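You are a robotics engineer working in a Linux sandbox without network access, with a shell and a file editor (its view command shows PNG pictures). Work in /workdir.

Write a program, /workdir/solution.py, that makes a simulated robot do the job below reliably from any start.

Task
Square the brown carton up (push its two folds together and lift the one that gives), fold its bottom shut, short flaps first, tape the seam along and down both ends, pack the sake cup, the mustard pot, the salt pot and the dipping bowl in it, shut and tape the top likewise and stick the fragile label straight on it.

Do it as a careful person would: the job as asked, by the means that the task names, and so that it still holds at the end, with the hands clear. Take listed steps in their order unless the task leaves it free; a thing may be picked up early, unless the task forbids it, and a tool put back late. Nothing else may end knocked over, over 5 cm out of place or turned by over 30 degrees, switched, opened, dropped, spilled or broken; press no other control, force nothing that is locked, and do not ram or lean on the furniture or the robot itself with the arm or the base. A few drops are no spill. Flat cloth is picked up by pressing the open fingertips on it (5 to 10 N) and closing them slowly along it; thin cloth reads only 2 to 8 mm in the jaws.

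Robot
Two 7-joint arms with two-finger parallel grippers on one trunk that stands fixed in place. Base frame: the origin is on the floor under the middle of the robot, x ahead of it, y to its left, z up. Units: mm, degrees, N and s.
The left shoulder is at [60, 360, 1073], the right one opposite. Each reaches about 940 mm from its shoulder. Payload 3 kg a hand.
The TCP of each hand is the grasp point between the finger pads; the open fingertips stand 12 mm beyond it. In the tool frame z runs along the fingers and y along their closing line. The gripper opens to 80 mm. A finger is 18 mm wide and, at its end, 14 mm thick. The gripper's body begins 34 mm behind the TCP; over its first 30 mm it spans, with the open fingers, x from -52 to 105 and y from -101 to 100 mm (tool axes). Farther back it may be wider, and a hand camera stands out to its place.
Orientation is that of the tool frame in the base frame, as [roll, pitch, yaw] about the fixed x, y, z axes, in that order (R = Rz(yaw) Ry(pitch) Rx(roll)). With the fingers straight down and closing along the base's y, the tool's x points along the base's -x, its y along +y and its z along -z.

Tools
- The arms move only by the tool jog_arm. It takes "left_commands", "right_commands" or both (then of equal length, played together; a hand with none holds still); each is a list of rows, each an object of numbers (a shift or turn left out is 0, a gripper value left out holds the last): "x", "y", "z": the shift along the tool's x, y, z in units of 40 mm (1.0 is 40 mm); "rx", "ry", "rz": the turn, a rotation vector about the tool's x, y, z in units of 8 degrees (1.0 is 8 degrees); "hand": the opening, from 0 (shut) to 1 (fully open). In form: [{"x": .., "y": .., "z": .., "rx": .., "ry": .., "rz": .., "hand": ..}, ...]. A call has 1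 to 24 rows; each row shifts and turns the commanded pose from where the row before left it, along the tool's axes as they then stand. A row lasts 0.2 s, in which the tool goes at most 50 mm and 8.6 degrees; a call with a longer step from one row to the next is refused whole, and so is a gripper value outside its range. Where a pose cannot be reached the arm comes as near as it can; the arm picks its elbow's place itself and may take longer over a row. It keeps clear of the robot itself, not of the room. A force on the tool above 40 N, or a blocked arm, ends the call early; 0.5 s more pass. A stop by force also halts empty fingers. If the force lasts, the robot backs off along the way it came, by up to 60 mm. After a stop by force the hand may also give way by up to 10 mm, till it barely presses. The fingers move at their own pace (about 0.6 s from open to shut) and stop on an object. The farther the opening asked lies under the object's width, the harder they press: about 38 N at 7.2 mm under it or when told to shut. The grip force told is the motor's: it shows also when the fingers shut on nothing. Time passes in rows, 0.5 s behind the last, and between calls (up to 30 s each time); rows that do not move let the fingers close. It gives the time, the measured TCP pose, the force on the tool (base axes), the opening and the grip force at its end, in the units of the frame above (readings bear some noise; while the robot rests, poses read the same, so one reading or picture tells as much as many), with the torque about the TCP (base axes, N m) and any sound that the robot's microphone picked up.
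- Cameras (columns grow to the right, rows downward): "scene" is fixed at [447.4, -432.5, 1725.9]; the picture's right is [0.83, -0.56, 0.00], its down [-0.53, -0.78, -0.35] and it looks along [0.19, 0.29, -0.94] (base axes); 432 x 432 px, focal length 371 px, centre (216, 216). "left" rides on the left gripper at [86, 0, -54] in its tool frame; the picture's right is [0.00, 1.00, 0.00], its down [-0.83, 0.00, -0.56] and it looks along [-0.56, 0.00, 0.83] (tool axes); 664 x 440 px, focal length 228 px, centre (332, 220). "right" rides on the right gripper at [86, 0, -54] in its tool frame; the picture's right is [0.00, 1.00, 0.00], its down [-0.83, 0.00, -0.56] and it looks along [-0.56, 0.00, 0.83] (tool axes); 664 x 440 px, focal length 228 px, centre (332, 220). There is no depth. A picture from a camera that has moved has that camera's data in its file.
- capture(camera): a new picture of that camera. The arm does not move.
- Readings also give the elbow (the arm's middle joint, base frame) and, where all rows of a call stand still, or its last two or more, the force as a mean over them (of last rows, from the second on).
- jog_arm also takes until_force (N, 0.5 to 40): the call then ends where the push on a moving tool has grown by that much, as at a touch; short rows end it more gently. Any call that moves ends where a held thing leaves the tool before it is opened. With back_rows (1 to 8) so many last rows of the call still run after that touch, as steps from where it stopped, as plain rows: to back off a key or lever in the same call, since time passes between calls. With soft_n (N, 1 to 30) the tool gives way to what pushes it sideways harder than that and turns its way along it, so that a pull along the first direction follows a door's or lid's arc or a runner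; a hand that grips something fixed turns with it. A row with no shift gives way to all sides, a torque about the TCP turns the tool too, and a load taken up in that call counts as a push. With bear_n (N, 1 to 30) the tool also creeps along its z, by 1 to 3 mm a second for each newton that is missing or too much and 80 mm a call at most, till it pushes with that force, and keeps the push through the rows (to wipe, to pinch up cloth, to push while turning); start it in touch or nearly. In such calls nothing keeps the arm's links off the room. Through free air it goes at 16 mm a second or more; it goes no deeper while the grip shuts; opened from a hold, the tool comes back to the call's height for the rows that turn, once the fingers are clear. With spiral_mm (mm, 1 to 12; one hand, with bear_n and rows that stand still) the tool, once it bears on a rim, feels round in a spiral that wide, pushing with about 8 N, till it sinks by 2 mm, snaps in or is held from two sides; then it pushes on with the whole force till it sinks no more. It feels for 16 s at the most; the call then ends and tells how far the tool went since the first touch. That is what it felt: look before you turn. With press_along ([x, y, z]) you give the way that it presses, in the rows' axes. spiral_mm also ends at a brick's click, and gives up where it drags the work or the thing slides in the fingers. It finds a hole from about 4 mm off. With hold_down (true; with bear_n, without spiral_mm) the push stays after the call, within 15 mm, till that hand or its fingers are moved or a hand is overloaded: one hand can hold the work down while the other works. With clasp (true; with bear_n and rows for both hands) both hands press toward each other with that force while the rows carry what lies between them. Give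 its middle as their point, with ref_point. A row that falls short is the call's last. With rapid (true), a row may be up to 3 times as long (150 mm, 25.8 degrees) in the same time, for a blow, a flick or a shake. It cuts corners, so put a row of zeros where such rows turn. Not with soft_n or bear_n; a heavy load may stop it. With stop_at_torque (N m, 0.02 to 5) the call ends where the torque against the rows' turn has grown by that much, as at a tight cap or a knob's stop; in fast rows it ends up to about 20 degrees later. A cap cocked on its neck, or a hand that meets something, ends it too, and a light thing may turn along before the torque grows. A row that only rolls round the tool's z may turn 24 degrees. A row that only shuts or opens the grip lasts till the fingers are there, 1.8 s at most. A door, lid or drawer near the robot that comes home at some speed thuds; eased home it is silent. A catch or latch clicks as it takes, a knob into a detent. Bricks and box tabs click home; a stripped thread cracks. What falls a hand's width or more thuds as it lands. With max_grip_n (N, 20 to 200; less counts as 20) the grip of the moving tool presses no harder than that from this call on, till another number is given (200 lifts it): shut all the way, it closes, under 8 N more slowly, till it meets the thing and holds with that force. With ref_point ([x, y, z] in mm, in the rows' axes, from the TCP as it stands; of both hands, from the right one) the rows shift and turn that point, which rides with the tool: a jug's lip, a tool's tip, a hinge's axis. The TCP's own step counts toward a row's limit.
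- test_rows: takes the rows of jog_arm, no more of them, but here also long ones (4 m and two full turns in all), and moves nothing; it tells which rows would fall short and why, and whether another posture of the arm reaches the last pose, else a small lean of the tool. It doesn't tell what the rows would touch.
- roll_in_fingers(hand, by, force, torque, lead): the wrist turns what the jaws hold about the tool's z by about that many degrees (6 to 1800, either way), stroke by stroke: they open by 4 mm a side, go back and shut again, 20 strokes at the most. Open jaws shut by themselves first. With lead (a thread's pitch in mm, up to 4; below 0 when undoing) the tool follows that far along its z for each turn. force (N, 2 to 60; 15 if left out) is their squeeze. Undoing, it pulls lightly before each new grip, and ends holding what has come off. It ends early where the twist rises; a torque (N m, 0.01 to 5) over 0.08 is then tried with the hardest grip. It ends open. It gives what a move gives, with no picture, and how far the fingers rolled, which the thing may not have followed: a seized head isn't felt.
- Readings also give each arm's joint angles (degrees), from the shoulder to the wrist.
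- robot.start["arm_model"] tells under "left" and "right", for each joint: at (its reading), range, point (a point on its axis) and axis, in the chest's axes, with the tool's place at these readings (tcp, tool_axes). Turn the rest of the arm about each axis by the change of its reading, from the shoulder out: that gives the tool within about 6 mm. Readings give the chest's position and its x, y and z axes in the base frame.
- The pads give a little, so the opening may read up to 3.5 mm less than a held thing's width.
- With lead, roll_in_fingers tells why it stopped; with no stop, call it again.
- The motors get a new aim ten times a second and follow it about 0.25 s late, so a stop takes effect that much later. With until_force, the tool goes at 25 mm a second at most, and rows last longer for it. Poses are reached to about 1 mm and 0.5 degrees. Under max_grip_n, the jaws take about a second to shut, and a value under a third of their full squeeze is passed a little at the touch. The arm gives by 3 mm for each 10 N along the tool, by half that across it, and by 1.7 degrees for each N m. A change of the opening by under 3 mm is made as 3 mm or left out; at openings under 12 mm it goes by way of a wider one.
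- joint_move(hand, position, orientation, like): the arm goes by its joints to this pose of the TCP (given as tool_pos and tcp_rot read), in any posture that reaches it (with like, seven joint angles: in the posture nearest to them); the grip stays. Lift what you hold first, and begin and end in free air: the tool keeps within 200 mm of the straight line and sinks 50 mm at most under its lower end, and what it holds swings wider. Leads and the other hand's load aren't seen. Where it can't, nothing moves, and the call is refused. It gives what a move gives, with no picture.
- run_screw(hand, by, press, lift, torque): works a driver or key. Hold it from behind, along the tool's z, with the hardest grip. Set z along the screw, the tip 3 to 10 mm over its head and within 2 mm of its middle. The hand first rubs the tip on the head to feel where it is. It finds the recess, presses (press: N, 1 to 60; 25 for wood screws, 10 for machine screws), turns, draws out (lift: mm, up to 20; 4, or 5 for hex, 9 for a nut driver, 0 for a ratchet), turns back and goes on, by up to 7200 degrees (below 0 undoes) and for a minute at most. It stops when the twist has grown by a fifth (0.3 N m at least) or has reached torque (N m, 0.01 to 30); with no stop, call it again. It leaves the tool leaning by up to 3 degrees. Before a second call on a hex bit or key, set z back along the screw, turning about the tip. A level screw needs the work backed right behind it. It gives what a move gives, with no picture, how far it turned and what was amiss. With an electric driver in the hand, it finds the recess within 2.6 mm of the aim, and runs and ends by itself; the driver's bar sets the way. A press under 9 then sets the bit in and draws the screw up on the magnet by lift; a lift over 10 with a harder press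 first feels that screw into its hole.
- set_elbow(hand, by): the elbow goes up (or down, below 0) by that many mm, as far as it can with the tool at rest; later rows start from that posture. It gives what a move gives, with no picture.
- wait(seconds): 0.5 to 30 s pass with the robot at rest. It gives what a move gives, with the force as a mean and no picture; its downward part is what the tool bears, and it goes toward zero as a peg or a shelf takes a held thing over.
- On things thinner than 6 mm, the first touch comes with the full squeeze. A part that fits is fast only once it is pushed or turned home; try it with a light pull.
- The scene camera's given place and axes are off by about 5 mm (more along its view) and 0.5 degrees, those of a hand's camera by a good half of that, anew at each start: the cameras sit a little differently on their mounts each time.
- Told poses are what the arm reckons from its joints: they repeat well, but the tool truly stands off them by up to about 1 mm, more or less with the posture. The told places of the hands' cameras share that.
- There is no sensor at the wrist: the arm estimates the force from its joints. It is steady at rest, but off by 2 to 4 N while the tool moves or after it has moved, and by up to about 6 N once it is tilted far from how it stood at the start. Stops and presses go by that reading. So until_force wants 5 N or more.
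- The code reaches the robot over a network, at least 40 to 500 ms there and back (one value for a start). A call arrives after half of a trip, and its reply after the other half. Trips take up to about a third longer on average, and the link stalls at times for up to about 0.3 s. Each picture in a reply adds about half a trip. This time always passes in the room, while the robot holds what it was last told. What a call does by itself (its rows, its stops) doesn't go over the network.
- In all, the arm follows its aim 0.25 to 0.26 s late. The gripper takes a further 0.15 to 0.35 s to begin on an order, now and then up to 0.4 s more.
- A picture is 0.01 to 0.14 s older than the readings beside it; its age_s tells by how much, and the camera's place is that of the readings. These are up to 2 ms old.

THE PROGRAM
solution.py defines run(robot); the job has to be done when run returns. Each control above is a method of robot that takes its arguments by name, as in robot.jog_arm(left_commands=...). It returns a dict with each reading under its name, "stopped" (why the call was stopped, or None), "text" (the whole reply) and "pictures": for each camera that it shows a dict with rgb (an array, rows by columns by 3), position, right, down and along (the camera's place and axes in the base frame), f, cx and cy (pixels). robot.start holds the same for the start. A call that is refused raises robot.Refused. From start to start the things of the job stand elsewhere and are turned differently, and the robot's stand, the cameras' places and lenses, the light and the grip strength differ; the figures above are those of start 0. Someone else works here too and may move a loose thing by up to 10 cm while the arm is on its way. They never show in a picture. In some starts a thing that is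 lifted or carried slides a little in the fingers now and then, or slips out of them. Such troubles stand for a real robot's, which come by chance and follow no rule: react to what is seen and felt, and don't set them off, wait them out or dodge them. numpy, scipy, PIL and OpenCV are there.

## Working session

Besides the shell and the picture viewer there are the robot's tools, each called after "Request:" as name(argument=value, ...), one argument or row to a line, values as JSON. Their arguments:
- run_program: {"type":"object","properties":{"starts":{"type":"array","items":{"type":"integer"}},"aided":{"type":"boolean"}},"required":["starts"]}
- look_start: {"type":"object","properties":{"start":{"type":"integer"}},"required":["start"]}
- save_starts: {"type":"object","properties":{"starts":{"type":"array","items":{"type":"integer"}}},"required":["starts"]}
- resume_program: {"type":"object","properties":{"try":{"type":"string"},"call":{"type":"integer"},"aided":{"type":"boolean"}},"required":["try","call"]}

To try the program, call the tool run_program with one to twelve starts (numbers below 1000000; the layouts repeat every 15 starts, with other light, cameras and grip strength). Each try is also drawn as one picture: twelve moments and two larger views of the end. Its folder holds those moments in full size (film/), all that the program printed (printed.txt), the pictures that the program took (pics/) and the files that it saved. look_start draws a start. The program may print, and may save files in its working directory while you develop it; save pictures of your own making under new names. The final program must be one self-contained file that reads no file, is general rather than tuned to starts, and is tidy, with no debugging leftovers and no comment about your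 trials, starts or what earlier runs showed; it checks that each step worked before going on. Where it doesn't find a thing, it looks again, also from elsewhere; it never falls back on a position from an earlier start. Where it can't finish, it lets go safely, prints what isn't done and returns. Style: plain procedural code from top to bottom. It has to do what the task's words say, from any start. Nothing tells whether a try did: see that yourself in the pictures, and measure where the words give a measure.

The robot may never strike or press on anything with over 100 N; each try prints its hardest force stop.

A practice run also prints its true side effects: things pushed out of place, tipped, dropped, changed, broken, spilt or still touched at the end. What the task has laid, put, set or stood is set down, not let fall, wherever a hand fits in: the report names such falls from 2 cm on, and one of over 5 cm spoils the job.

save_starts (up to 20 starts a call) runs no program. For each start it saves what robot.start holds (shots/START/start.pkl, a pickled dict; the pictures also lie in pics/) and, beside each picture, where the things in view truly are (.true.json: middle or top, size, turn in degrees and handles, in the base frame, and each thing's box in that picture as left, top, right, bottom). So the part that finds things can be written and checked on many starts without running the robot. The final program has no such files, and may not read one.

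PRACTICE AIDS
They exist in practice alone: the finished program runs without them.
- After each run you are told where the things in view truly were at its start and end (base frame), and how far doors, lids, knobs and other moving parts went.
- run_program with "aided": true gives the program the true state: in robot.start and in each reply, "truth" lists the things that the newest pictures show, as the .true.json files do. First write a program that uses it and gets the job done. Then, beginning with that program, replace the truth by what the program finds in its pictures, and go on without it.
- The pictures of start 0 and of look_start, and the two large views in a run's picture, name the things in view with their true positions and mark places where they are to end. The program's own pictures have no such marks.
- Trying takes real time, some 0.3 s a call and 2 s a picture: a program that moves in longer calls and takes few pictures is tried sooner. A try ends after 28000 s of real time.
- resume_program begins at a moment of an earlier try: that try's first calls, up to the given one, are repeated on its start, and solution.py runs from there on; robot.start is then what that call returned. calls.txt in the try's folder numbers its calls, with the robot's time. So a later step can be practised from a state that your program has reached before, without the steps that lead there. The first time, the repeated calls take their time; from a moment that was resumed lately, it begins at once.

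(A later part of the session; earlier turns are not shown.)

View /workdir/v/scenes1.png

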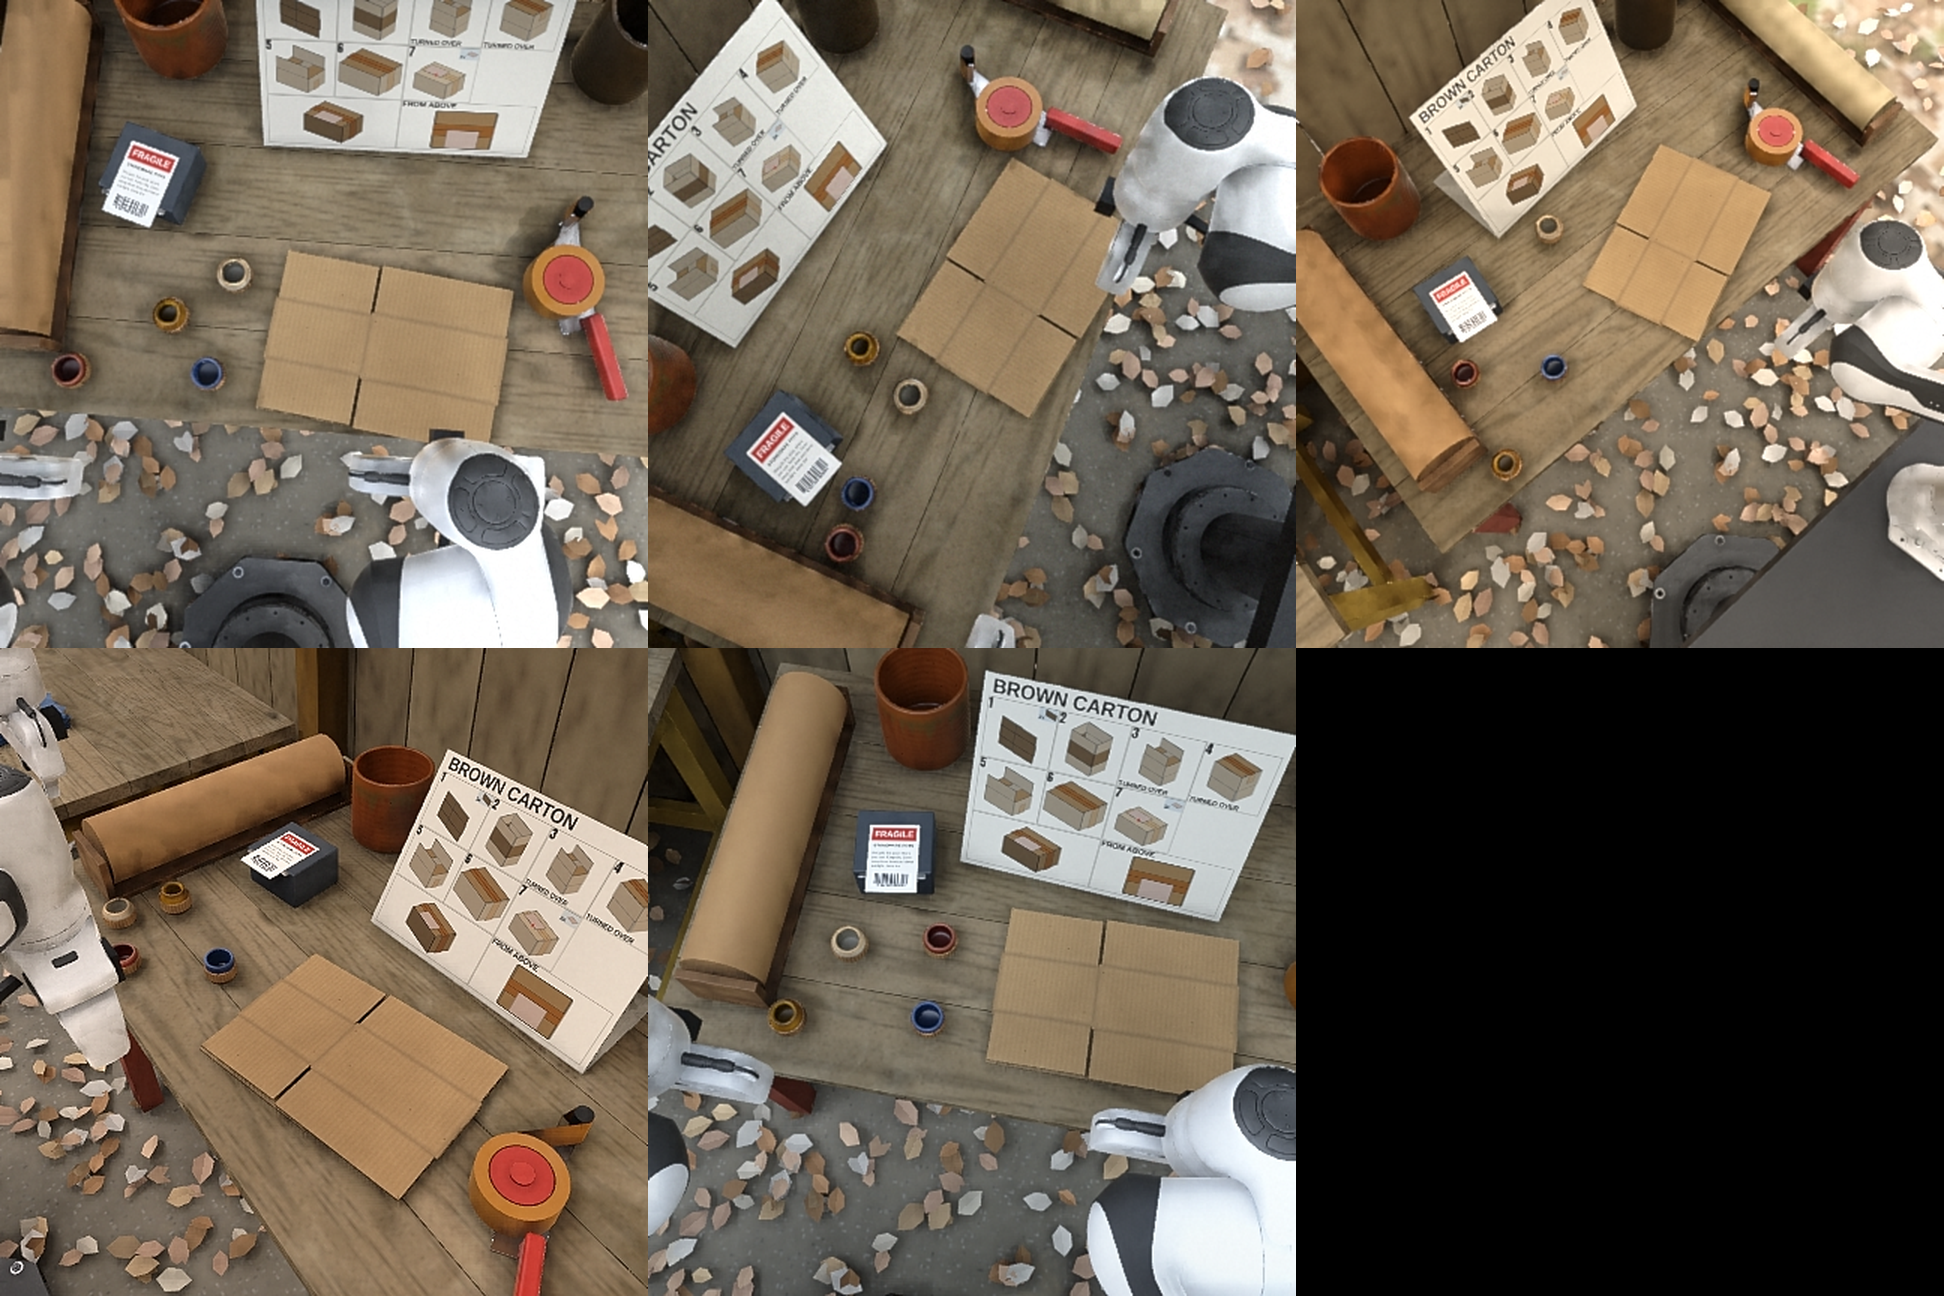

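```bash
mkdir -p /workdir/dev && cd /workdir/dev && cat > lib0.py <<'EOF'
import numpy as np, cv2, pickle, json
from scipy.spatial.transform import Rotation as Rot
A=lambda *a: np.array(a,float)
X,Y,Z=np.eye(3)
S={}
def unit(v): v=np.asarray(v,float); return v/np.linalg.norm(v)
def rot(ax,deg): return Rot.from_rotvec(unit(ax)*np.radians(deg)).as_matrix()
def frame(z,x=None,y=None):
    z=unit(z)
    if x is not None:
        y=unit(np.cross(z,x)); x=np.cross(y,z)
    else:
        x=unit(np.cross(y,z)); y=np.cross(z,x)
    return np.column_stack([x,y,z])
DOWN=frame(-Z,x=-X)
def begin(robot):
    S['robot']=robot; S['r']=robot.start; S['n']=0; S['T']={}
    note(robot.start); S['n']=0
def note(r):
    S['n']+=1
    if 'left_tool_pos' in r: S['r']=r
    for t in r.get('truth',[]) or []:
        if isinstance(t,dict): S['T'][t['name']]=t
    return r
def pose(h):
    r=S['r']; return np.array(r[h+'_tool_pos'],float),Rot.from_euler('xyz',r[h+'_tcp_rot'],degrees=True).as_matrix()
def force(h): return np.array(S['r'][h+'_force'],float)
def say(tag=''):
    r=S['r']
    print(f"[{S['n']}] {tag} t={r['time_s']} stop={r['stopped']}")
    for h in ('left','right'):
        print('    ',h[0],r[h+'_tool_pos'],r[h+'_tcp_rot'],'F',r[h+'_force'],'w',r[h+'_width'],r[h+'_grasp_force'],'q',[round(a) for a in r[h+'_joint angles']])
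def cap(c):
    return note(S['robot'].capture(camera=c))['pictures'][c]
def torows(start,poses):
    rows=[]; p0,R0=start
    for q in poses:
        p,R=q[0],q[1]
        d=R0.T@(p-p0)/40; w=Rot.from_matrix(R0.T@R).as_rotvec(degrees=True)/8
        row=dict(zip(('x','y','z','rx','ry','rz'),map(float,[*d,*w])))
        if len(q)>2 and q[2] is not None: row['hand']=float(np.clip(q[2]/80,0,1))
        rows.append(row); p0,R0=p,R
    return rows
def nsteps(a,b,mm,deg):
    return max(1,int(np.ceil(max(np.linalg.norm(b[0]-a[0])/mm,np.degrees(Rot.from_matrix(a[1].T@b[1]).magnitude())/deg))))
def interp(a,b,n):
    w=Rot.from_matrix(a[1].T@b[1]).as_rotvec()
    g=b[2] if len(b)>2 else None
    return [(a[0]+(b[0]-a[0])*k/n,a[1]@Rot.from_rotvec(w*k/n).as_matrix(),g) for k in range(1,n+1)]
def go(left=None,right=None,mm=40,deg=8,**kw):
    W={h:(w if isinstance(w,list) else [w]) for h,w in (('left',left),('right',right)) if w is not None}
    m=max(len(w) for w in W.values())
    cur={h:pose(h) for h in W}; P={h:[] for h in W}
    for i in range(m):
        nx={h:w[min(i,len(w)-1)] for h,w in W.items()}
        n=max(nsteps(cur[h],nx[h],mm,deg) for h in W)
        for h in W: P[h]+=interp(cur[h],nx[h],n)
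        cur=nx
    rows={h:torows(pose(h),P[h]) for h in W}
    n=len(next(iter(rows.values())))
    for i in range(0,n,24):
        r=note(S['robot'].jog_arm(**{h+'_commands':rows[h][i:i+24] for h in W},**kw))
        if r['stopped']: break
    return r
def campose(eye,target,pitch_off=20,up=None):
    """tool pose whose camera stands at eye and sees target pitch_off above the picture's centre"""
    d=unit(np.asarray(target,float)-eye)
    y=unit(np.cross(Z,d)) if up is None else unit(np.cross(up,d))
    z=rot(y,-(34.2+pitch_off))@d
    R=frame(z,y=y)
    return np.asarray(eye,float)-R@A(86,0,-54),R
EOF
cat > e1.py <<'EOF'
def run(robot):
    begin(robot)
    print(type(robot.start.get('truth')), robot.start.get('truth'))
    go(right=campose(A(800,-110,1120),A(1050,-110,870),15),left=campose(A(740,280,930),A(860,280,810),15)); say('board')
    print(S['r']['text']); print(S['r'].keys(), list(S['r']['pictures']))
    cap('right'); cap('left')
    print(S['r']['text'])
    go(right=campose(A(860,-40,1050),A(1050,-40,900),15),left=campose(A(690,280,860),A(860,280,810),0)); say('board')
    cap('right'); cap('left')
    go(right=campose(A(860,-190,1050),A(1050,-190,900),15),left=(A(600,400,1000),DOWN)); say('board')
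    cap('right')
    go(right=(A(700,-380,1000),DOWN)); say()
    go(right=(A(850,-380,900),DOWN)); say('gun')
    cap('right')
    go(right=(A(870,-360,840),DOWN)); say('gun')
    cap('right')
    go(right=(A(830,-380,850),rot(Z,70)@DOWN)); say('gun')
    cap('right')
    go(right=(A(830,-380,850),rot(Z,-70)@DOWN)); say('gun')
    cap('right')
    go(right=(A(600,-380,1050),DOWN)); say()
    cap('scene')
    for k,v in S['T'].items(): print(v)
EOF
cat > mk <<'EOF'
#!/bin/bash
cd /workdir/dev; cat "$@" > ../solution.py; python3 -m py_compile ../solution.py && echo built
EOF
chmod +x mk; ./mk lib0.py e1.py
```

```text
built
```

Request:
run_program(
  starts=[4],
  aided=true,
)

```text
start 4: the program ran to its end; ended at 28 s after 19 calls; force stops 0; side effects: none; picture: runs/002_start4/film.png
truly, at the start (base frame, mm): brown carton middle [740.0, 25.0, 742.0], turned -90.0 degrees; sake cup middle [583.0, 235.0, 760.0], turned -5.0 degrees; brown carton inside top [695.0, 25.0, 818.0], turned -90.0 degrees; mustard pot middle [771.0, 281.0, 761.0], turned 44.0 degrees; salt pot middle [793.0, 163.0, 759.0], turned -165.0 degrees; dipping bowl middle [798.0, 399.0, 757.0], turned 105.0 degrees; fragile label middle [860.0, 280.0, 815.0], turned -90.0 degrees; brown carton back bottom flap middle [651.0, -125.0, 751.0], turned to 0.0 degrees (shut 90.0, open 0.0); brown carton back wall middle [740.0, -125.0, 751.0], turned to 178.0 degrees (shut 90.0, open 0.0); brown carton back top flap middle [829.0, -125.0, 751.0], turned to 0.0 degrees (shut 90.0, open 0.0); brown carton front bottom flap middle [651.0, 25.0, 742.0], turned to 0.0 degrees (shut 90.0, open 0.0); brown carton left bottom flap middle [655.0, 55.0, 748.0], turned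 to 0.0 degrees (shut 90.0, open 0.0); brown carton left wall middle [740.0, 55.0, 748.0], turned to 2.0 degrees (shut 90.0, open 0.0); red tape gun middle [774.0, -391.0, 769.0], turned 10.0 degrees; brown carton front top flap middle [829.0, 25.0, 742.0], turned to 0.0 degrees (shut 90.0, open 0.0); brown carton left top flap middle [825.0, 55.0, 748.0], turned to 0.0 degrees (shut 90.0, open 0.0)
truly, at the end (base frame, mm): brown carton inside top [695.0, 25.0, 818.0], turned -90.0 degrees; mustard pot middle [771.0, 281.0, 761.0], turned 44.0 degrees; salt pot middle [793.0, 163.0, 759.0], turned -165.0 degrees; dipping bowl middle [798.0, 399.0, 757.0], turned 105.0 degrees; fragile label middle [860.0, 280.0, 815.0], turned -90.0 degrees; red tape gun middle [774.0, -391.0, 769.0], turned 10.0 degrees; label feeder middle [886.0, 280.0, 777.0], turned -90.0 degrees; brown carton right bottom flap middle [655.0, -155.0, 744.0], turned to -0.0 degrees (shut 90.0, open 0.0); brown carton back bottom flap middle [651.0, -125.0, 751.0], turned to 0.0 degrees (shut 90.0, open 0.0); brown carton right wall middle [740.0, -155.0, 744.0], turned to 2.0 degrees (shut 90.0, open 0.0); brown carton left bottom flap middle [655.0, 55.0, 748.0], turned to 0.0 degrees (shut 90.0, open 0.0); brown carton back wall middle [740.0, -125.0, 751.0], turned to 178.0 degrees (shut 90.0, open 0.0); brown carton left wall middle [740.0, 55.0, 748.0], turned to 2.0 degrees (shut 90.0, open 0.0); brown carton front bottom flap middle [651.0, 25.0, 742.0], turned to 0.0 degrees (shut 90.0, open 0.0); brown carton left top flap middle [825.0, 55.0, 748.0], turned to 0.0 degrees (shut 90.0, open 0.0)
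truly, parts that move: brown carton back bottom flap turns from 90 (shut) to 0 (open) degrees: 0 at the start, 0 to 0 on the way, 0 at the end; brown carton back wall turns from 90 (shut) to 0 (open) degrees: 178 at the start, 178 to 178 on the way, 178 at the end; brown carton back top flap turns from 90 (shut) to 0 (open) degrees: 0 at the start, 0 to 0 on the way, 0 at the end; brown carton front bottom flap turns from 90 (shut) to 0 (open) degrees: 0 at the start, 0 to 0 on the way, 0 at the end; brown carton left bottom flap turns from 90 (shut) to 0 (open) degrees: 0 at the start, 0 to 0 on the way, 0 at the end; brown carton left wall turns from 90 (shut) to 0 (open) degrees: 2 at the start, 2 to 2 on the way, 2 at the end; brown carton front top flap turns from 90 (shut) to 0 (open) degrees: 0 at the start, 0 to 0 on the way, 0 at the end; brown carton left top flap turns from 90 (shut) to 0 (open) degrees: 0 at the start, 0 to 0 on the way, 0 at the end
[829.0, -125.0, 751.0], 'handles': [[859.0, -125.0, 751.0]], 'moves': 'turns', 'axis': [0.0, 1.0, 0.0], 'pivot': [791.0, -125.0, 751.0], 'now': 0.0, 'shut_open': [90.0, 0.0]}
{'name': 'brown carton front bottom flap', 'centre': [651.0, 25.0, 742.0], 'handles': [[621.0, 59.0, 742.0]], 'moves': 'turns', 'axis': [0.0, 1.0, 0.0], 'pivot': [689.0, 25.0, 742.0], 'now': 0.0, 'shut_open': [90.0, 0.0]}
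{'name': 'brown carton left bottom flap', 'centre': [655.0, 55.0, 748.0], 'handles': [[625.0, 31.0, 749.0]], 'moves': 'turns', 'axis': [0.0, -1.0, 0.03], 'pivot': [693.0, 55.0, 748.0], 'now': 0.0, 'shut_open': [90.0, 0.0]}
{'name': 'brown carton left wall', 'centre': [740.0, 55.0, 748.0], 'moves': 'turns', 'axis': [-1.0, 0.0, 0.0], 'pivot': [740.0, -20.0, 749.0], 'now': 2.0, 'shut_open': [90.0, 0.0]}
{'name': 'red tape gun', 'centre': [774.0, -391.0, 769.0], 'size': [307.0, 125.0, 58.0], 'yaw': 10.0, 'tilt': 0, 'foot_top_z': [740.0, 798.0], 'handles': [[685.0, -424.0, 769.0]]}
{'name': 'brown carton front top flap', 'centre': [829.0, 25.0, 742.0], 'handles': [[859.0, 25.0, 742.0]], 'moves': 'turns', 'axis': [0.0, -1.0, 0.0], 'pivot': [791.0, 25.0, 742.0], 'now': 0.0, 'shut_open': [90.0, 0.0]}
{'name': 'brown carton left top flap', 'centre': [825.0, 55.0, 748.0], 'handles': [[855.0, 55.0, 748.0]], 'moves': 'turns', 'axis': [0.0, 1.0, -0.03], 'pivot': [787.0, 55.0, 748.0], 'now': 0.0, 'shut_open': [90.0, 0.0]}
{'name': 'label feeder', 'centre': [886.0, 280.0, 777.0], 'size': [120.0, 118.0, 75.0], 'yaw': -90.0, 'tilt': 0, 'foot_top_z': [740.0, 815.0]}
{'name': 'carton leaflet', 'centre': [1069.0, -50.0, 873.0], 'size': [420.0, 193.0, 265.0], 'yaw': -90.0, 'tilt': 0, 'foot_top_z': [740.0, 1005.0]}
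{'name': 'scrap crock', 'centre': [1170.0, -400.0, 824.0], 'size': [134.0, 131.0, 168.0], 'yaw': -90.0, 'tilt': 0, 'foot_top_z': [740.0, 908.0]}
{'name': 'brown carton right top flap', 'centre': [825.0, -155.0, 744.0], 'handles': [[855.0, -155.0, 744.0]], 'moves': 'turns', 'axis': [0.0, -1.0, 0.03], 'pivot': [787.0, -155.0, 744.0], 'now': -0.0, 'shut_open': [90.0, 0.0]}
{'name': 'brown carton right wall', 'centre': [740.0, -155.0, 744.0], 'moves': 'turns', 'axis': [-1.0, 0.0, 0.0], 'pivot': [740.0, -80.0, 743.0], 'now': 2.0, 'shut_open': [90.0, 0.0]}
{'name': 'brown carton right bottom flap', 'centre': [655.0, -155.0, 744.0], 'handles': [[625.0, -131.0, 744.0]], 'moves': 'turns', 'axis': [0.0, 1.0, -0.03], 'pivot': [693.0, -155.0, 744.0], 'now': -0.0, 'shut_open': [90.0, 0.0]}
```

```bash
cd /workdir/runs/002_start4; ls . pics film; cut -c1-330 printed.txt | head -90; cat calls.txt | cut -c1-200
```

```text
.:
calls.txt
film
film.png
pics
printed.txt
solution.py

film:
00_0s.png
01_6s.png
02_6s.png
03_14s.png
04_14s.png
05_21s.png
06_21s.png
07_26s.png
08_26s.png
09_28s.png
10_28s.png
11_28s.png

pics:
000_left.json
000_left.png
000_right.json
000_right.png
000_scene.json
000_scene.png
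003_right.json
003_right.png
004_left.json
004_left.png
006_right.json
006_right.png
007_left.json
007_left.png
009_right.json
009_right.png
013_right.json
013_right.png
015_right.json
015_right.png
018_right.json
018_right.png
020_right.json
020_right.png
023_scene.json
023_scene.png
<class 'list'> [{'name': 'brown carton', 'centre': [740.0, 25.0, 742.0], 'size': [210.0, 101.0, 4.0], 'yaw': -90.0, 'tilt': 0, 'foot_top_z': [740.0, 743.0]}, {'name': 'sake cup', 'centre': [583.0, 235.0, 760.0], 'size': [51.0, 51.0, 41.0], 'yaw': -5.0, 'tilt': 0, 'foot_top_z': [740.0, 781.0]}, {'name': 'brown carton inside', 'to
[1] board t=6.5 stop=None
     l [739.5, 299.0, 1025.6] [-179.8, 78.0, -179.7] F [-2.1, 1.2, -1.7] w 80.0 0.1 q [-96, -99, 91, 121, 164, 39, -68]
     r [833.0, -113.8, 1192.9] [-179.0, 86.1, -179.1] F [3.2, 2.7, -0.5] w 80.0 0.1 q [-21, 34, 50, 88, -138, 37, 118]
time_s: 6.5
left_tool_pos: [739.5, 299.0, 1025.6]
left_tcp_rot: [-179.8, 78.0, -179.7]
left_force: [-2.1, 1.2, -1.7]
left_torque: [-0.02, -0.34, -0.11]
left_width: 80.0
left_grasp_force: 0.1
left_joint angles: [-95.5, -98.7, 90.9, 120.8, 163.8, 39.0, -68.5]
left_elbow: [172.0, 57.0, 1023.9]
left hand out of reach, approached as far as the arm can: row 11 (row 11: joint 2, 5 at its end (1 is at the shoulder); short by 26.0 mm and 8.0 degrees)
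right_tool_pos: [833.0, -113.8, 1192.9]
right_tcp_rot: [-179.0, 86.1, -179.1]
right_force: [3.2, 2.7, -0.5]
right_torque: [-0.29, -0.05, -0.47]
right_width: 80.0
right_grasp_force: 0.1
right_joint angles: [-20.6, 34.0, 50.5, 88.4, -137.7, 36.9, 117.6]
right_elbow: [287.9, -378.1, 1306.0]
left joints allow a turn about the tool's z of: [140.0, -190.0]
right joints allow a turn about the tool's z of: [40.0, -350.0]
chest position: [0.0, -0.2, 1073.1]
chest axes: [[1.0, 0.0, 0.0], [0.0, 1.0, 0.0], [0.0, 0.0, 1.0]]
dict_keys(['stopped', 'text', 'time_s', 'left_tool_pos', 'left_tcp_rot', 'left_force', 'left_torque', 'left_width', 'left_grasp_force', 'left_joint angles', 'left_elbow', 'left hand out of reach, approached as far as the arm can', 'right_tool_pos', 'right_tcp_rot', 'right_force', 'right_torque', 'right_width', 'right_grasp_force
time_s: 6.5
left_tool_pos: [739.5, 299.0, 1025.6]
left_tcp_rot: [-179.8, 78.0, -179.7]
left_force: [-2.1, 1.2, -1.7]
left_torque: [-0.02, -0.34, -0.11]
left_width: 80.0
left_grasp_force: 0.1
left_joint angles: [-95.5, -98.7, 90.9, 120.8, 163.8, 39.0, -68.5]
left_elbow: [172.0, 57.0, 1023.9]
left hand out of reach, approached as far as the arm can: row 11 (row 11: joint 2, 5 at its end (1 is at the shoulder); short by 26.0 mm and 8.0 degrees)
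right_tool_pos: [833.0, -113.8, 1192.9]
right_tcp_rot: [-179.0, 86.1, -179.1]
right_force: [3.2, 2.7, -0.5]
right_torque: [-0.29, -0.05, -0.47]
right_width: 80.0
right_grasp_force: 0.1
right_joint angles: [-20.6, 34.0, 50.5, 88.4, -137.7, 36.9, 117.6]
right_elbow: [287.9, -378.1, 1306.0]
left joints allow a turn about the tool's z of: [140.0, -190.0]
right joints allow a turn about the tool's z of: [40.0, -350.0]
chest position: [0.0, -0.2, 1073.1]
chest axes: [[1.0, 0.0, 0.0], [0.0, 1.0, 0.0], [0.0, 0.0, 1.0]]
[4] board t=7.4 stop=None
     l [739.3, 298.9, 1025.8] [-179.8, 78.0, -179.7] F [-2.2, 0.2, -2.2] w 80.0 0.0 q [-95, -99, 91, 121, 164, 39, -68]
     r [848.7, -94.8, 1182.3] [-145.2, 90.0, -145.3] F [3.7, 3.4, -1.6] w 80.0 0.0 q [-19, 40, 53, 85, -145, 42, 118]
[7] board t=10.3 stop=None
     l [641.7, 368.8, 1008.0] [-180.0, 23.4, -179.7] F [0.0, -0.3, -0.1] w 80.0 0.1 q [-98, -68, 84, 127, 86, 65, -50]
     r [877.9, -151.6, 1160.6] [-0.7, 84.3, -1.2] F [4.7, 0.8, -1.7] w 80.0 0.1 q [-29, 53, 65, 84, -164, 46, 119]
[9]  t=14.2 stop=None
     l [641.7, 368.8, 1008.0] [-180.0, 23.4, -179.7] F [-0.2, -0.5, -0.4] w 80.0 0.0 q [-98, -68, 84, 127, 86, 65, -50]
     r [700.8, -380.4, 1000.6] [-179.9, 0.0, -179.8] F [0.7, 2.0, -0.2] w 80.0 0.2 q [-60, 48, 75, 99, -49, 73, 26]
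[10] gun t=15.9 stop=None
     l [641.4, 370.0, 1007.8] [-180.0, 23.5, -179.6] F [-1.3, -0.2, 0.8] w 80.0 0.1 q [-98, -68, 84, 127, 86, 65, -50]
     r [849.8, -379.4, 899.2] [-180.0, -0.2, 179.9] F [0.2, 1.4, -0.9] w 80.0 0.1 q [-25, 72, 57, 48, -54, 80, 14]
[12] gun t=18.3 stop=None
     l [641.1, 369.2, 1007.9] [180.0, 23.5, -179.7] F [-1.3, -1.3, -0.9] w 80.0 0.0 q [-98, -68, 84, 127, 86, 65, -50]
     r [868.8, -360.7, 842.7] [180.0, 0.6, 179.8] F [1.8, 0.2, 1.5] w 80.0 0.0 q [-1, 78, 4, 26, -4, 76, 1]
[14] gun t=20.9 stop=None
     l [641.3, 369.1, 1007.8] [-180.0, 23.4, -179.7] F [-0.9, 0.0, -0.3] w 80.0 0.1 q [-98, -68, 84, 127, 86, 65, -50]
     r [831.5, -380.3, 847.7] [179.9, -0.2, -109.7] F [1.8, 1.0, 0.5] w 80.0 0.0 q [-8, 58, 11, 62, -11, 61, -67]
[16] gun t=25.9 stop=None
     l [641.2, 369.1, 1007.9] [-180.0, 23.4, -179.7] F [-0.3, -0.7, 0.4] w 80.0 0.1 q [-98, -68, 84, 127, 86, 65, -50]
     r [829.5, -380.3, 851.0] [-179.8, -0.1, 109.7] F [2.8, 1.3, -0.3] w 80.0 0.0 q [6, 57, -12, 63, 11, 61, 64]
[18]  t=28.4 stop=None
     l [641.6, 369.0, 1007.6] [-180.0, 23.4, -179.7] F [-2.5, 0.2, -0.1] w 80.0 0.1 q [-98, -68, 84, 127, 86, 65, -50]
     r [599.1, -381.2, 1048.0] [179.8, 0.0, -179.5] F [1.0, -0.2, 0.0] w 80.0 0.0 q [3, 0, -5, 122, 0, 58, -3]
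{'name': 'brown carton', 'centre': [740.0, 25.0, 742.0], 'size': [210.0, 101.0, 4.0], 'yaw': -90.0, 'tilt': 0, 'foot_top_z': [740.0, 743.0]}
{'name': 'sake cup', 'centre': [583.0, 235.0, 760.0], 'size': [51.0, 51.0, 41.0], 'yaw': -5.0, 'tilt': 0, 'foot_top_z': [740.0, 781.0]}
{'name': 'brown carton inside', 'top': [695.0, 25.0, 818.0], 'size': [198.0, 138.0], 'yaw': -90.0}
{'name': 'mustard pot', 'centre': [771.0, 281.0, 761.0], 'size': [55.0, 55.0, 43.0], 'yaw': 44.0, 'tilt': 0, 'foot_top_z': [740.0, 783.0]}
{'name': 'salt pot', 'centre': [793.0, 163.0, 759.0], 'size': [55.0, 55.0, 39.0], 'yaw': -165.0, 'tilt': 0, 'foot_top_z': [740.0, 779.0]}
{'name': 'dipping bowl', 'centre': [798.0, 399.0, 757.0], 'size': [55.0, 55.0, 35.0], 'yaw': 105.0, 'tilt': 0, 'foot_top_z': [740.0, 775.0]}
{'name': 'fragile label', 'centre': [860.0, 280.0, 815.0], 'size': [76.0, 114.0, 0.0], 'yaw': -90.0, 'tilt': 0, 'foot_top_z': [814.0, 816.0]}
{'name': 'brown carton back bottom flap', 'centre': [651.0, -125.0, 751.0], 'handles': [[621.0, -159.0, 751.0]], 'moves': 'turns', 'axis': [0.0, -1.0, 0.0], 'pivot': [689.0, -125.0, 751.0], 'now': 0.0, 'shut_open': [90.0, 0.0]}
{'name': 'brown carton back wall', 'centre': [740.0, -125.0, 751.0], 'moves': 'turns', 'axis': [-1.0, 0.0, 0.0], 'pivot': [740.0, -230.0, 749.0], 'now': 178.0, 'shut_open': [90.0, 0.0]}
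{'name': 'brown carton back top flap', 'centre': [829.0, -125.0, 751.0], 'handles': [[859.0, -125.0, 751.0]], 'moves': 'turns', 'axis': [0.0, 1.0, 0.0], 'pivot': [791.0, -125.0, 751.0], 'now': 0.0, 'shut_open': [90.0, 0.0]}
{'name': 'brown carton front bottom flap', 'centre': [651.0, 25.0, 742.0], 'handles': [[621.0, 59.0, 742.0]], 'moves': 'turns', 'axis': [0.0, 1.0, 0.0], 'pivot': [689.0, 25.0, 742.0], 'now': 0.0, 'shut_open': [90.0, 0.0]}
{'name': 'brown carton left bottom flap', 'centre': [655.0, 55.0, 748.0], 'handles': [[625.0, 31.0, 749.0]], 'moves': 'turns', 'axis': [0.0, -1.0, 0.03], 'pivot': [693.0, 55.0, 748.0], 'now': 0.0, 'shut_open': [90.0, 0.0]}
{'name': 'brown carton left wall', 'centre': [740.0, 55.0, 748.0], 'moves': 'turns', 'axis': [-1.0, 0.0, 0.0], 'pivot': [740.0, -20.0, 749.0], 'now': 2.0, 'shut_open': [90.0, 0.0]}
{'name': 'red tape gun', 'centre': [774.0, -391.0, 769.0], 'size': [307.0, 125.0, 58.0], 'yaw': 10.0, 'tilt': 0, 'foot_top_z': [740.0, 798.0], 'handles': [[685.0, -424.0, 769.0]]}
{'name': 'brown carton front top flap', 'centre': [829.0, 25.0, 742.0], 'handles': [[859.0, 25.0, 742.0]], 'moves': 'turns', 'axis': [0.0, -1.0, 0.0], 'pivot': [791.0, 25.0, 742.0], 'now': 0.0, 'shut_open': [90.0, 0.0]}
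{'name': 'brown carton left top flap', 'centre': [825.0, 55.0, 748.0], 'handles': [[855.0, 55.0, 748.0]], 'moves': 'turns', 'axis': [0.0, 1.0, -0.03], 'pivot': [787.0, 55.0, 748.0], 'now': 0.0, 'shut_open': [90.0, 0.0]}
{'name': 'label feeder', 'centre': [886.0, 280.0, 777.0], 'size': [120.0, 118.0, 75.0], 'yaw': -90.0, 'tilt': 0, 'foot_top_z': [740.0, 815.0]}
1 6.5 s jog_arm
2 6.5 s capture
3 6.6 s capture
4 7.4 s jog_arm
5 7.5 s capture
6 7.6 s capture
7 10.3 s jog_arm
8 10.4 s capture
9 14.2 s jog_arm
10 15.9 s jog_arm
11 16.0 s capture
12 18.3 s jog_arm
13 18.4 s capture
14 20.9 s jog_arm
15 21.0 s capture
16 25.9 s jog_arm
17 26.0 s capture
18 28.4 s jog_arm
19 28.4 s capture
```

View /workdir/runs/002_start4/film.png

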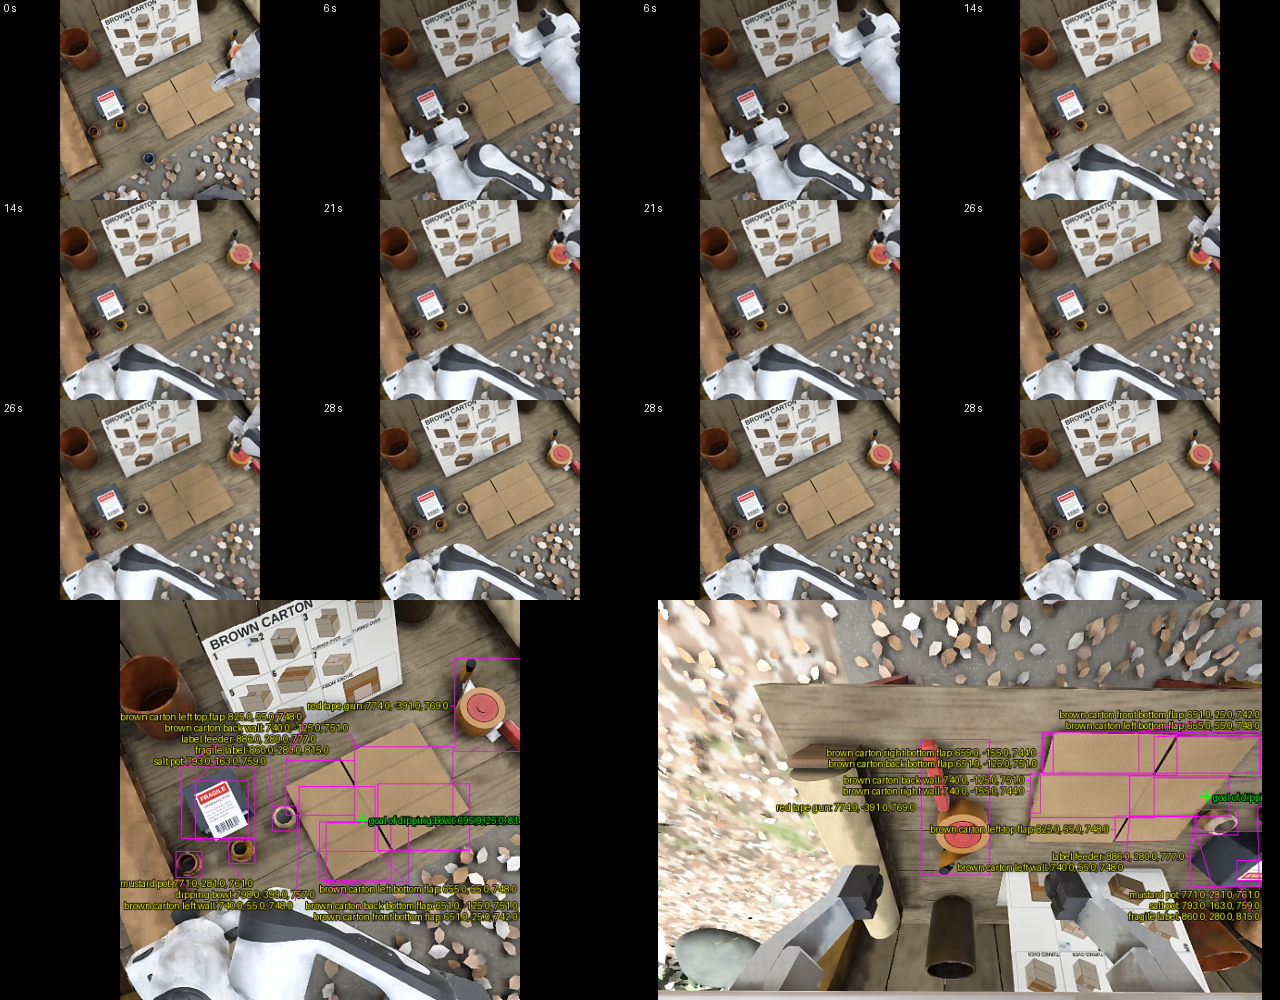

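```bash
cd /workdir && cat > dev/mont.py <<'EOF'
#!/usr/bin/env python3
"""mont.py out cols scale files... ; file may be name:x0,y0,x1,y1 ; suffix @r rotates 180"""
import sys
from PIL import Image, ImageDraw
out,cols,sc=sys.argv[1],int(sys.argv[2]),float(sys.argv[3])
ims=[]
for f in sys.argv[4:]:
    r=f.endswith('@r'); f=f[:-2] if r else f
    n,_,c=f.partition(':'); im=Image.open(n).convert('RGB')
    if c: im=im.crop(tuple(map(int,c.split(','))))
    im=im.resize((int(im.width*sc),int(im.height*sc)),Image.BICUBIC)
    if r: im=im.rotate(180)
    ImageDraw.Draw(im).text((3,3),n.split('/')[-1],fill=(255,255,0),stroke_width=1,stroke_fill=(0,0,0)); ims.append(im)
w=max(i.width for i in ims);h=max(i.height for i in ims)
W=Image.new('RGB',(w*min(cols,len(ims)),h*((len(ims)+cols-1)//cols)))
for k,i in enumerate(ims): W.paste(i,((k%cols)*w,(k//cols)*h))
W.save('/workdir/v/'+out+'.png'); print(W.size)
EOF
chmod +x dev/mont.py; cd runs/002_start4/pics; ../../../dev/mont.py a 2 1.3 013_right.png 015_right.png 018_right.png 020_right.png
```

```text
(1726, 1144)
```

View /workdir/v/a.png

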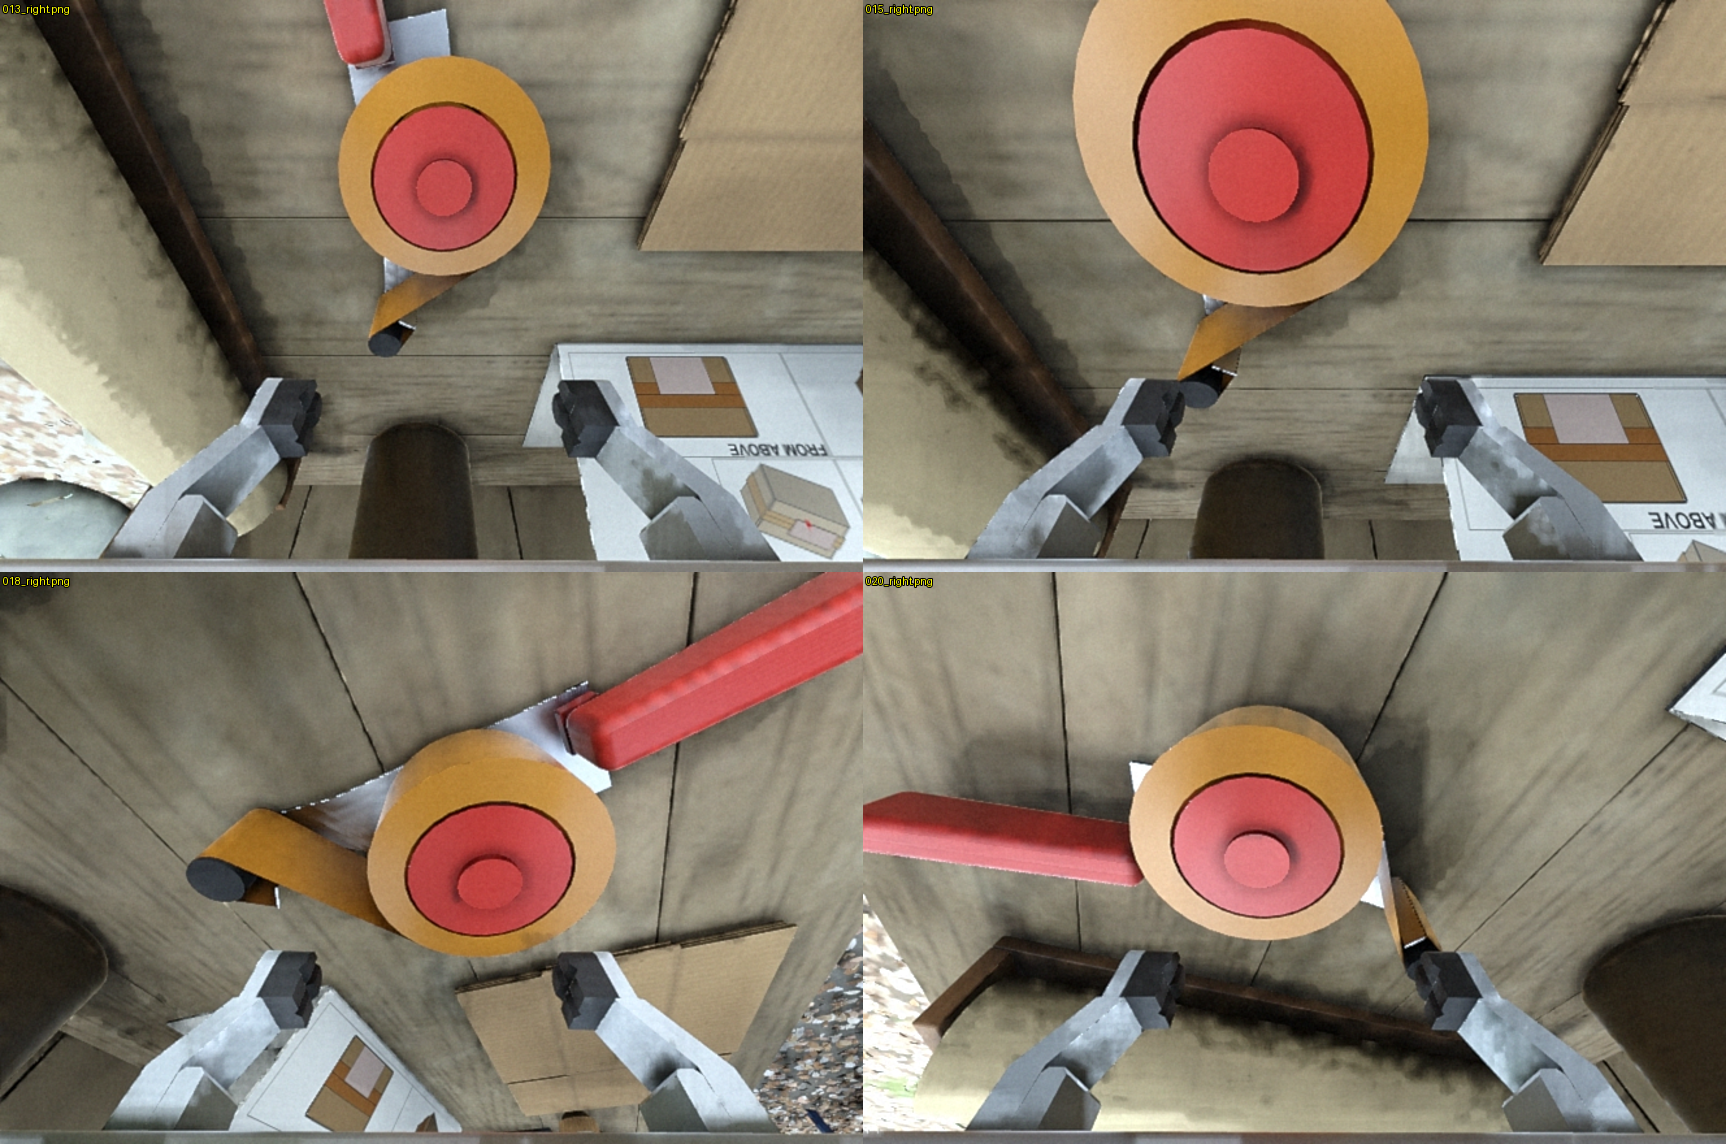

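```bash
cd /workdir/dev && sed -i 's/z=rot(y,-(34.2+pitch_off))@d/z=rot(y,34.2-pitch_off)@d/' lib0.py && cat > e1.py <<'EOF'
def run(robot):
    begin(robot)
    go(right=campose(A(850,-90,1020),A(1030,-90,880),15),left=campose(A(740,280,930),A(860,280,810),15)); say('board')
    cap('right'); cap('left')
    go(right=campose(A(880,-150,900),A(990,-150,800),25),left=campose(A(690,280,860),A(860,280,810),0)); say('board')
    cap('right'); cap('left')
    go(right=(A(600,-300,1050),DOWN),left=campose(A(790,150,880),A(820,280,810),0)); say('feeder side')
    cap('left')
    go(left=(A(550,250,1050),DOWN))
    go(right=campose(A(500,-200,830),A(615,-200,745),10)); say('edge')
    cap('right')
    go(right=campose(A(500,0,830),A(615,0,745),10)); say('edge')
    cap('right')
    go(right=(A(550,-150,1050),DOWN))
    go(left=(A(550,170,950),DOWN),right=campose(A(520,-100,1010),A(520,170,1010),10)); say('hand side')
    cap('right')
    go(left=(A(520,190,950),rot(Z,-90)@DOWN)); say('hand front')
    cap('right')
    go(left=[(A(520,190,950),rot(Z,-90)@DOWN,0)]*6); say('hand front')
    cap('right')
    go(left=(A(520,70,980),rot(Z,-90)@DOWN)); say('hand front')
    cap('right')
    cap('scene')
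EOF
./mk lib0.py e1.py
```

```text
built
```

Request:
run_program(
  starts=[4],
  aided=true,
)

```text
start 4: the program ran to its end; ended at 28 s after 23 calls; force stops 0; side effects: none; picture: runs/003_start4/film.png
truly, at the start (base frame, mm): brown carton middle [740.0, 25.0, 742.0], turned -90.0 degrees; sake cup middle [583.0, 235.0, 760.0], turned -5.0 degrees; brown carton inside top [695.0, 25.0, 818.0], turned -90.0 degrees; mustard pot middle [771.0, 281.0, 761.0], turned 44.0 degrees; salt pot middle [793.0, 163.0, 759.0], turned -165.0 degrees; dipping bowl middle [798.0, 399.0, 757.0], turned 105.0 degrees; fragile label middle [860.0, 280.0, 815.0], turned -90.0 degrees; brown carton back bottom flap middle [651.0, -125.0, 751.0], turned to 0.0 degrees (shut 90.0, open 0.0); brown carton back wall middle [740.0, -125.0, 751.0], turned to 178.0 degrees (shut 90.0, open 0.0); brown carton back top flap middle [829.0, -125.0, 751.0], turned to 0.0 degrees (shut 90.0, open 0.0); brown carton front bottom flap middle [651.0, 25.0, 742.0], turned to 0.0 degrees (shut 90.0, open 0.0); brown carton left bottom flap middle [655.0, 55.0, 748.0], turned to 0.0 degrees (shut 90.0, open 0.0); brown carton left wall middle [740.0, 55.0, 748.0], turned to 2.0 degrees (shut 90.0, open 0.0); red tape gun middle [774.0, -391.0, 769.0], turned 10.0 degrees; brown carton front top flap middle [829.0, 25.0, 742.0], turned to 0.0 degrees (shut 90.0, open 0.0); brown carton left top flap middle [825.0, 55.0, 748.0], turned to 0.0 degrees (shut 90.0, open 0.0)
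truly, at the end (base frame, mm): sake cup middle [583.0, 235.0, 760.0], turned -5.0 degrees; brown carton inside top [695.0, 25.0, 818.0], turned -90.0 degrees; mustard pot middle [771.0, 281.0, 761.0], turned 44.0 degrees; salt pot middle [793.0, 163.0, 759.0], turned -165.0 degrees; dipping bowl middle [798.0, 399.0, 757.0], turned 105.0 degrees; fragile label middle [860.0, 280.0, 815.0], turned -90.0 degrees; brown carton left bottom flap middle [655.0, 55.0, 748.0], turned to 0.0 degrees (shut 90.0, open 0.0); brown carton front bottom flap middle [651.0, 25.0, 742.0], turned to 0.0 degrees (shut 90.0, open 0.0); brown carton left wall middle [740.0, 55.0, 748.0], turned to 2.0 degrees (shut 90.0, open 0.0); brown carton back bottom flap middle [651.0, -125.0, 751.0], turned to 0.0 degrees (shut 90.0, open 0.0); brown carton back wall middle [740.0, -125.0, 751.0], turned to 178.0 degrees (shut 90.0, open 0.0); brown carton left top flap middle [825.0, 55.0, 748.0], turned to 0.0 degrees (shut 90.0, open 0.0); brown carton front top flap middle [829.0, 25.0, 742.0], turned to 0.0 degrees (shut 90.0, open 0.0); brown carton back top flap middle [829.0, -125.0, 751.0], turned to 0.0 degrees (shut 90.0, open 0.0)
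truly, parts that move: brown carton back bottom flap turns from 90 (shut) to 0 (open) degrees: 0 at the start, 0 to 0 on the way, 0 at the end; brown carton back wall turns from 90 (shut) to 0 (open) degrees: 178 at the start, 178 to 178 on the way, 178 at the end; brown carton back top flap turns from 90 (shut) to 0 (open) degrees: 0 at the start, 0 to 0 on the way, 0 at the end; brown carton front bottom flap turns from 90 (shut) to 0 (open) degrees: 0 at the start, 0 to 0 on the way, 0 at the end; brown carton left bottom flap turns from 90 (shut) to 0 (open) degrees: 0 at the start, 0 to 0 on the way, 0 at the end; brown carton left wall turns from 90 (shut) to 0 (open) degrees: 2 at the start, 2 to 2 on the way, 2 at the end; brown carton front top flap turns from 90 (shut) to 0 (open) degrees: 0 at the start, 0 to 0 on the way, 0 at the end; brown carton left top flap turns from 90 (shut) to 0 (open) degrees: 0 at the start, 0 to 0 on the way, 0 at the end
[1] board t=2.6 stop=None
     l [806.7, 291.3, 932.8] [179.9, 23.1, 180.0] F [-1.3, -0.4, -0.1] w 80.0 0.1 q [4, 35, 1, 97, -6, 25, 10]
     r [904.6, -101.9, 1020.0] [-179.9, 27.5, -180.0] F [1.9, 0.0, 0.1] w 80.0 0.1 q [19, 68, -1, 26, -9, 60, 21]
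[4] board t=3.7 stop=None
     l [802.4, 288.7, 916.2] [-179.9, 27.3, -180.0] F [-1.1, -0.1, 0.0] w 80.0 0.1 q [6, 35, -1, 101, -8, 16, 12]
     r [910.5, -107.1, 1009.5] [-179.8, 28.4, 180.0] F [1.7, 2.3, -0.4] w 80.0 0.0 q [18, 69, -1, 26, -9, 58, 21]
[7] feeder side t=7.5 stop=None
     l [813.0, 249.8, 873.4] [180.0, 28.0, -103.0] F [-3.2, -0.6, 0.3] w 80.0 0.1 q [35, 58, -32, 69, -1, 59, 93]
     r [601.0, -301.0, 1048.7] [179.8, 0.0, -179.7] F [2.1, 1.1, -0.5] w 80.0 0.0 q [4, 1, 2, 121, 0, 58, 6]
[10] edge t=13.8 stop=None
     l [550.5, 247.9, 1050.4] [179.9, 0.1, -179.7] F [0.2, 0.5, 0.2] w 80.0 0.1 q [36, -7, -22, 129, -3, 57, 16]
     r [602.0, -199.9, 824.5] [180.0, 29.4, 179.8] F [0.6, 1.2, 0.3] w 80.0 0.1 q [48, 32, -36, 136, -36, -14, 58]
[12] edge t=15.5 stop=None
     l [550.5, 247.7, 1050.5] [179.9, 0.1, -179.7] F [0.1, 0.4, 0.6] w 80.0 0.0 q [36, -7, -22, 129, -3, 57, 16]
     r [600.5, 0.4, 825.1] [-179.8, 29.3, 179.8] F [2.9, -0.7, 1.6] w 80.0 0.0 q [59, 37, -27, 118, -29, 6, 69]
[15] hand side t=21.6 stop=None
     l [549.5, 169.4, 949.4] [179.9, 0.1, 179.9] F [-0.7, -0.7, 0.5] w 80.0 0.1 q [39, 6, -17, 131, 2, 43, 20]
     r [519.2, -14.9, 1065.7] [180.0, 65.7, -89.7] F [1.3, 2.9, -0.6] w 80.0 0.0 q [44, 0, -19, 131, 86, 57, -125]
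[17] hand front t=24.7 stop=None
     l [519.9, 190.4, 950.4] [-179.8, 0.0, 89.9] F [-1.0, -1.6, 1.0] w 80.0 0.1 q [34, 0, -13, 138, 0, 42, -70]
     r [519.1, -15.4, 1065.8] [179.7, 65.7, -90.2] F [2.4, 2.9, -2.1] w 80.0 0.1 q [44, 0, -19, 131, 86, 56, -125]
[19] hand front t=26.5 stop=None
     l [520.1, 190.3, 950.5] [-179.8, 0.0, 90.0] F [-0.8, -1.5, 1.0] w 0.0 24.3 q [34, 0, -13, 138, 0, 42, -70]
     r [519.2, -15.4, 1065.8] [179.7, 65.7, -90.2] F [2.6, 3.0, -2.0] w 80.0 0.2 q [44, 0, -19, 131, 86, 56, -125]
[21] hand front t=27.9 stop=None
     l [519.5, 69.5, 980.2] [179.8, 0.1, 90.1] F [-0.9, 0.7, -0.3] w 0.0 24.4 q [39, 6, -7, 126, 1, 48, -58]
     r [519.1, -15.2, 1065.9] [179.7, 65.7, -90.1] F [4.3, 2.5, 0.6] w 80.0 0.1 q [44, 0, -19, 131, 86, 56, -125]
```

```bash
cd /workdir/runs/003_start4/pics; ls *.png; f=($(ls *.png | grep -v ^000)); ../../../dev/mont.py a 2 1.3 ${f[0]}@r ${f[1]}@r ${f[4]}@r ${f[5]}@r ; ../../../dev/mont.py b 2 1.3 ${f[7]}@r ${f[8]}@r ${f[9]}@r ${f[10]}@r
```

```text
000_left.png
000_right.png
000_scene.png
002_right.png
003_left.png
005_right.png
006_left.png
009_left.png
013_right.png
015_right.png
019_right.png
021_right.png
023_right.png
026_right.png
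027_scene.png
(1726, 1144)
(1726, 1144)
```

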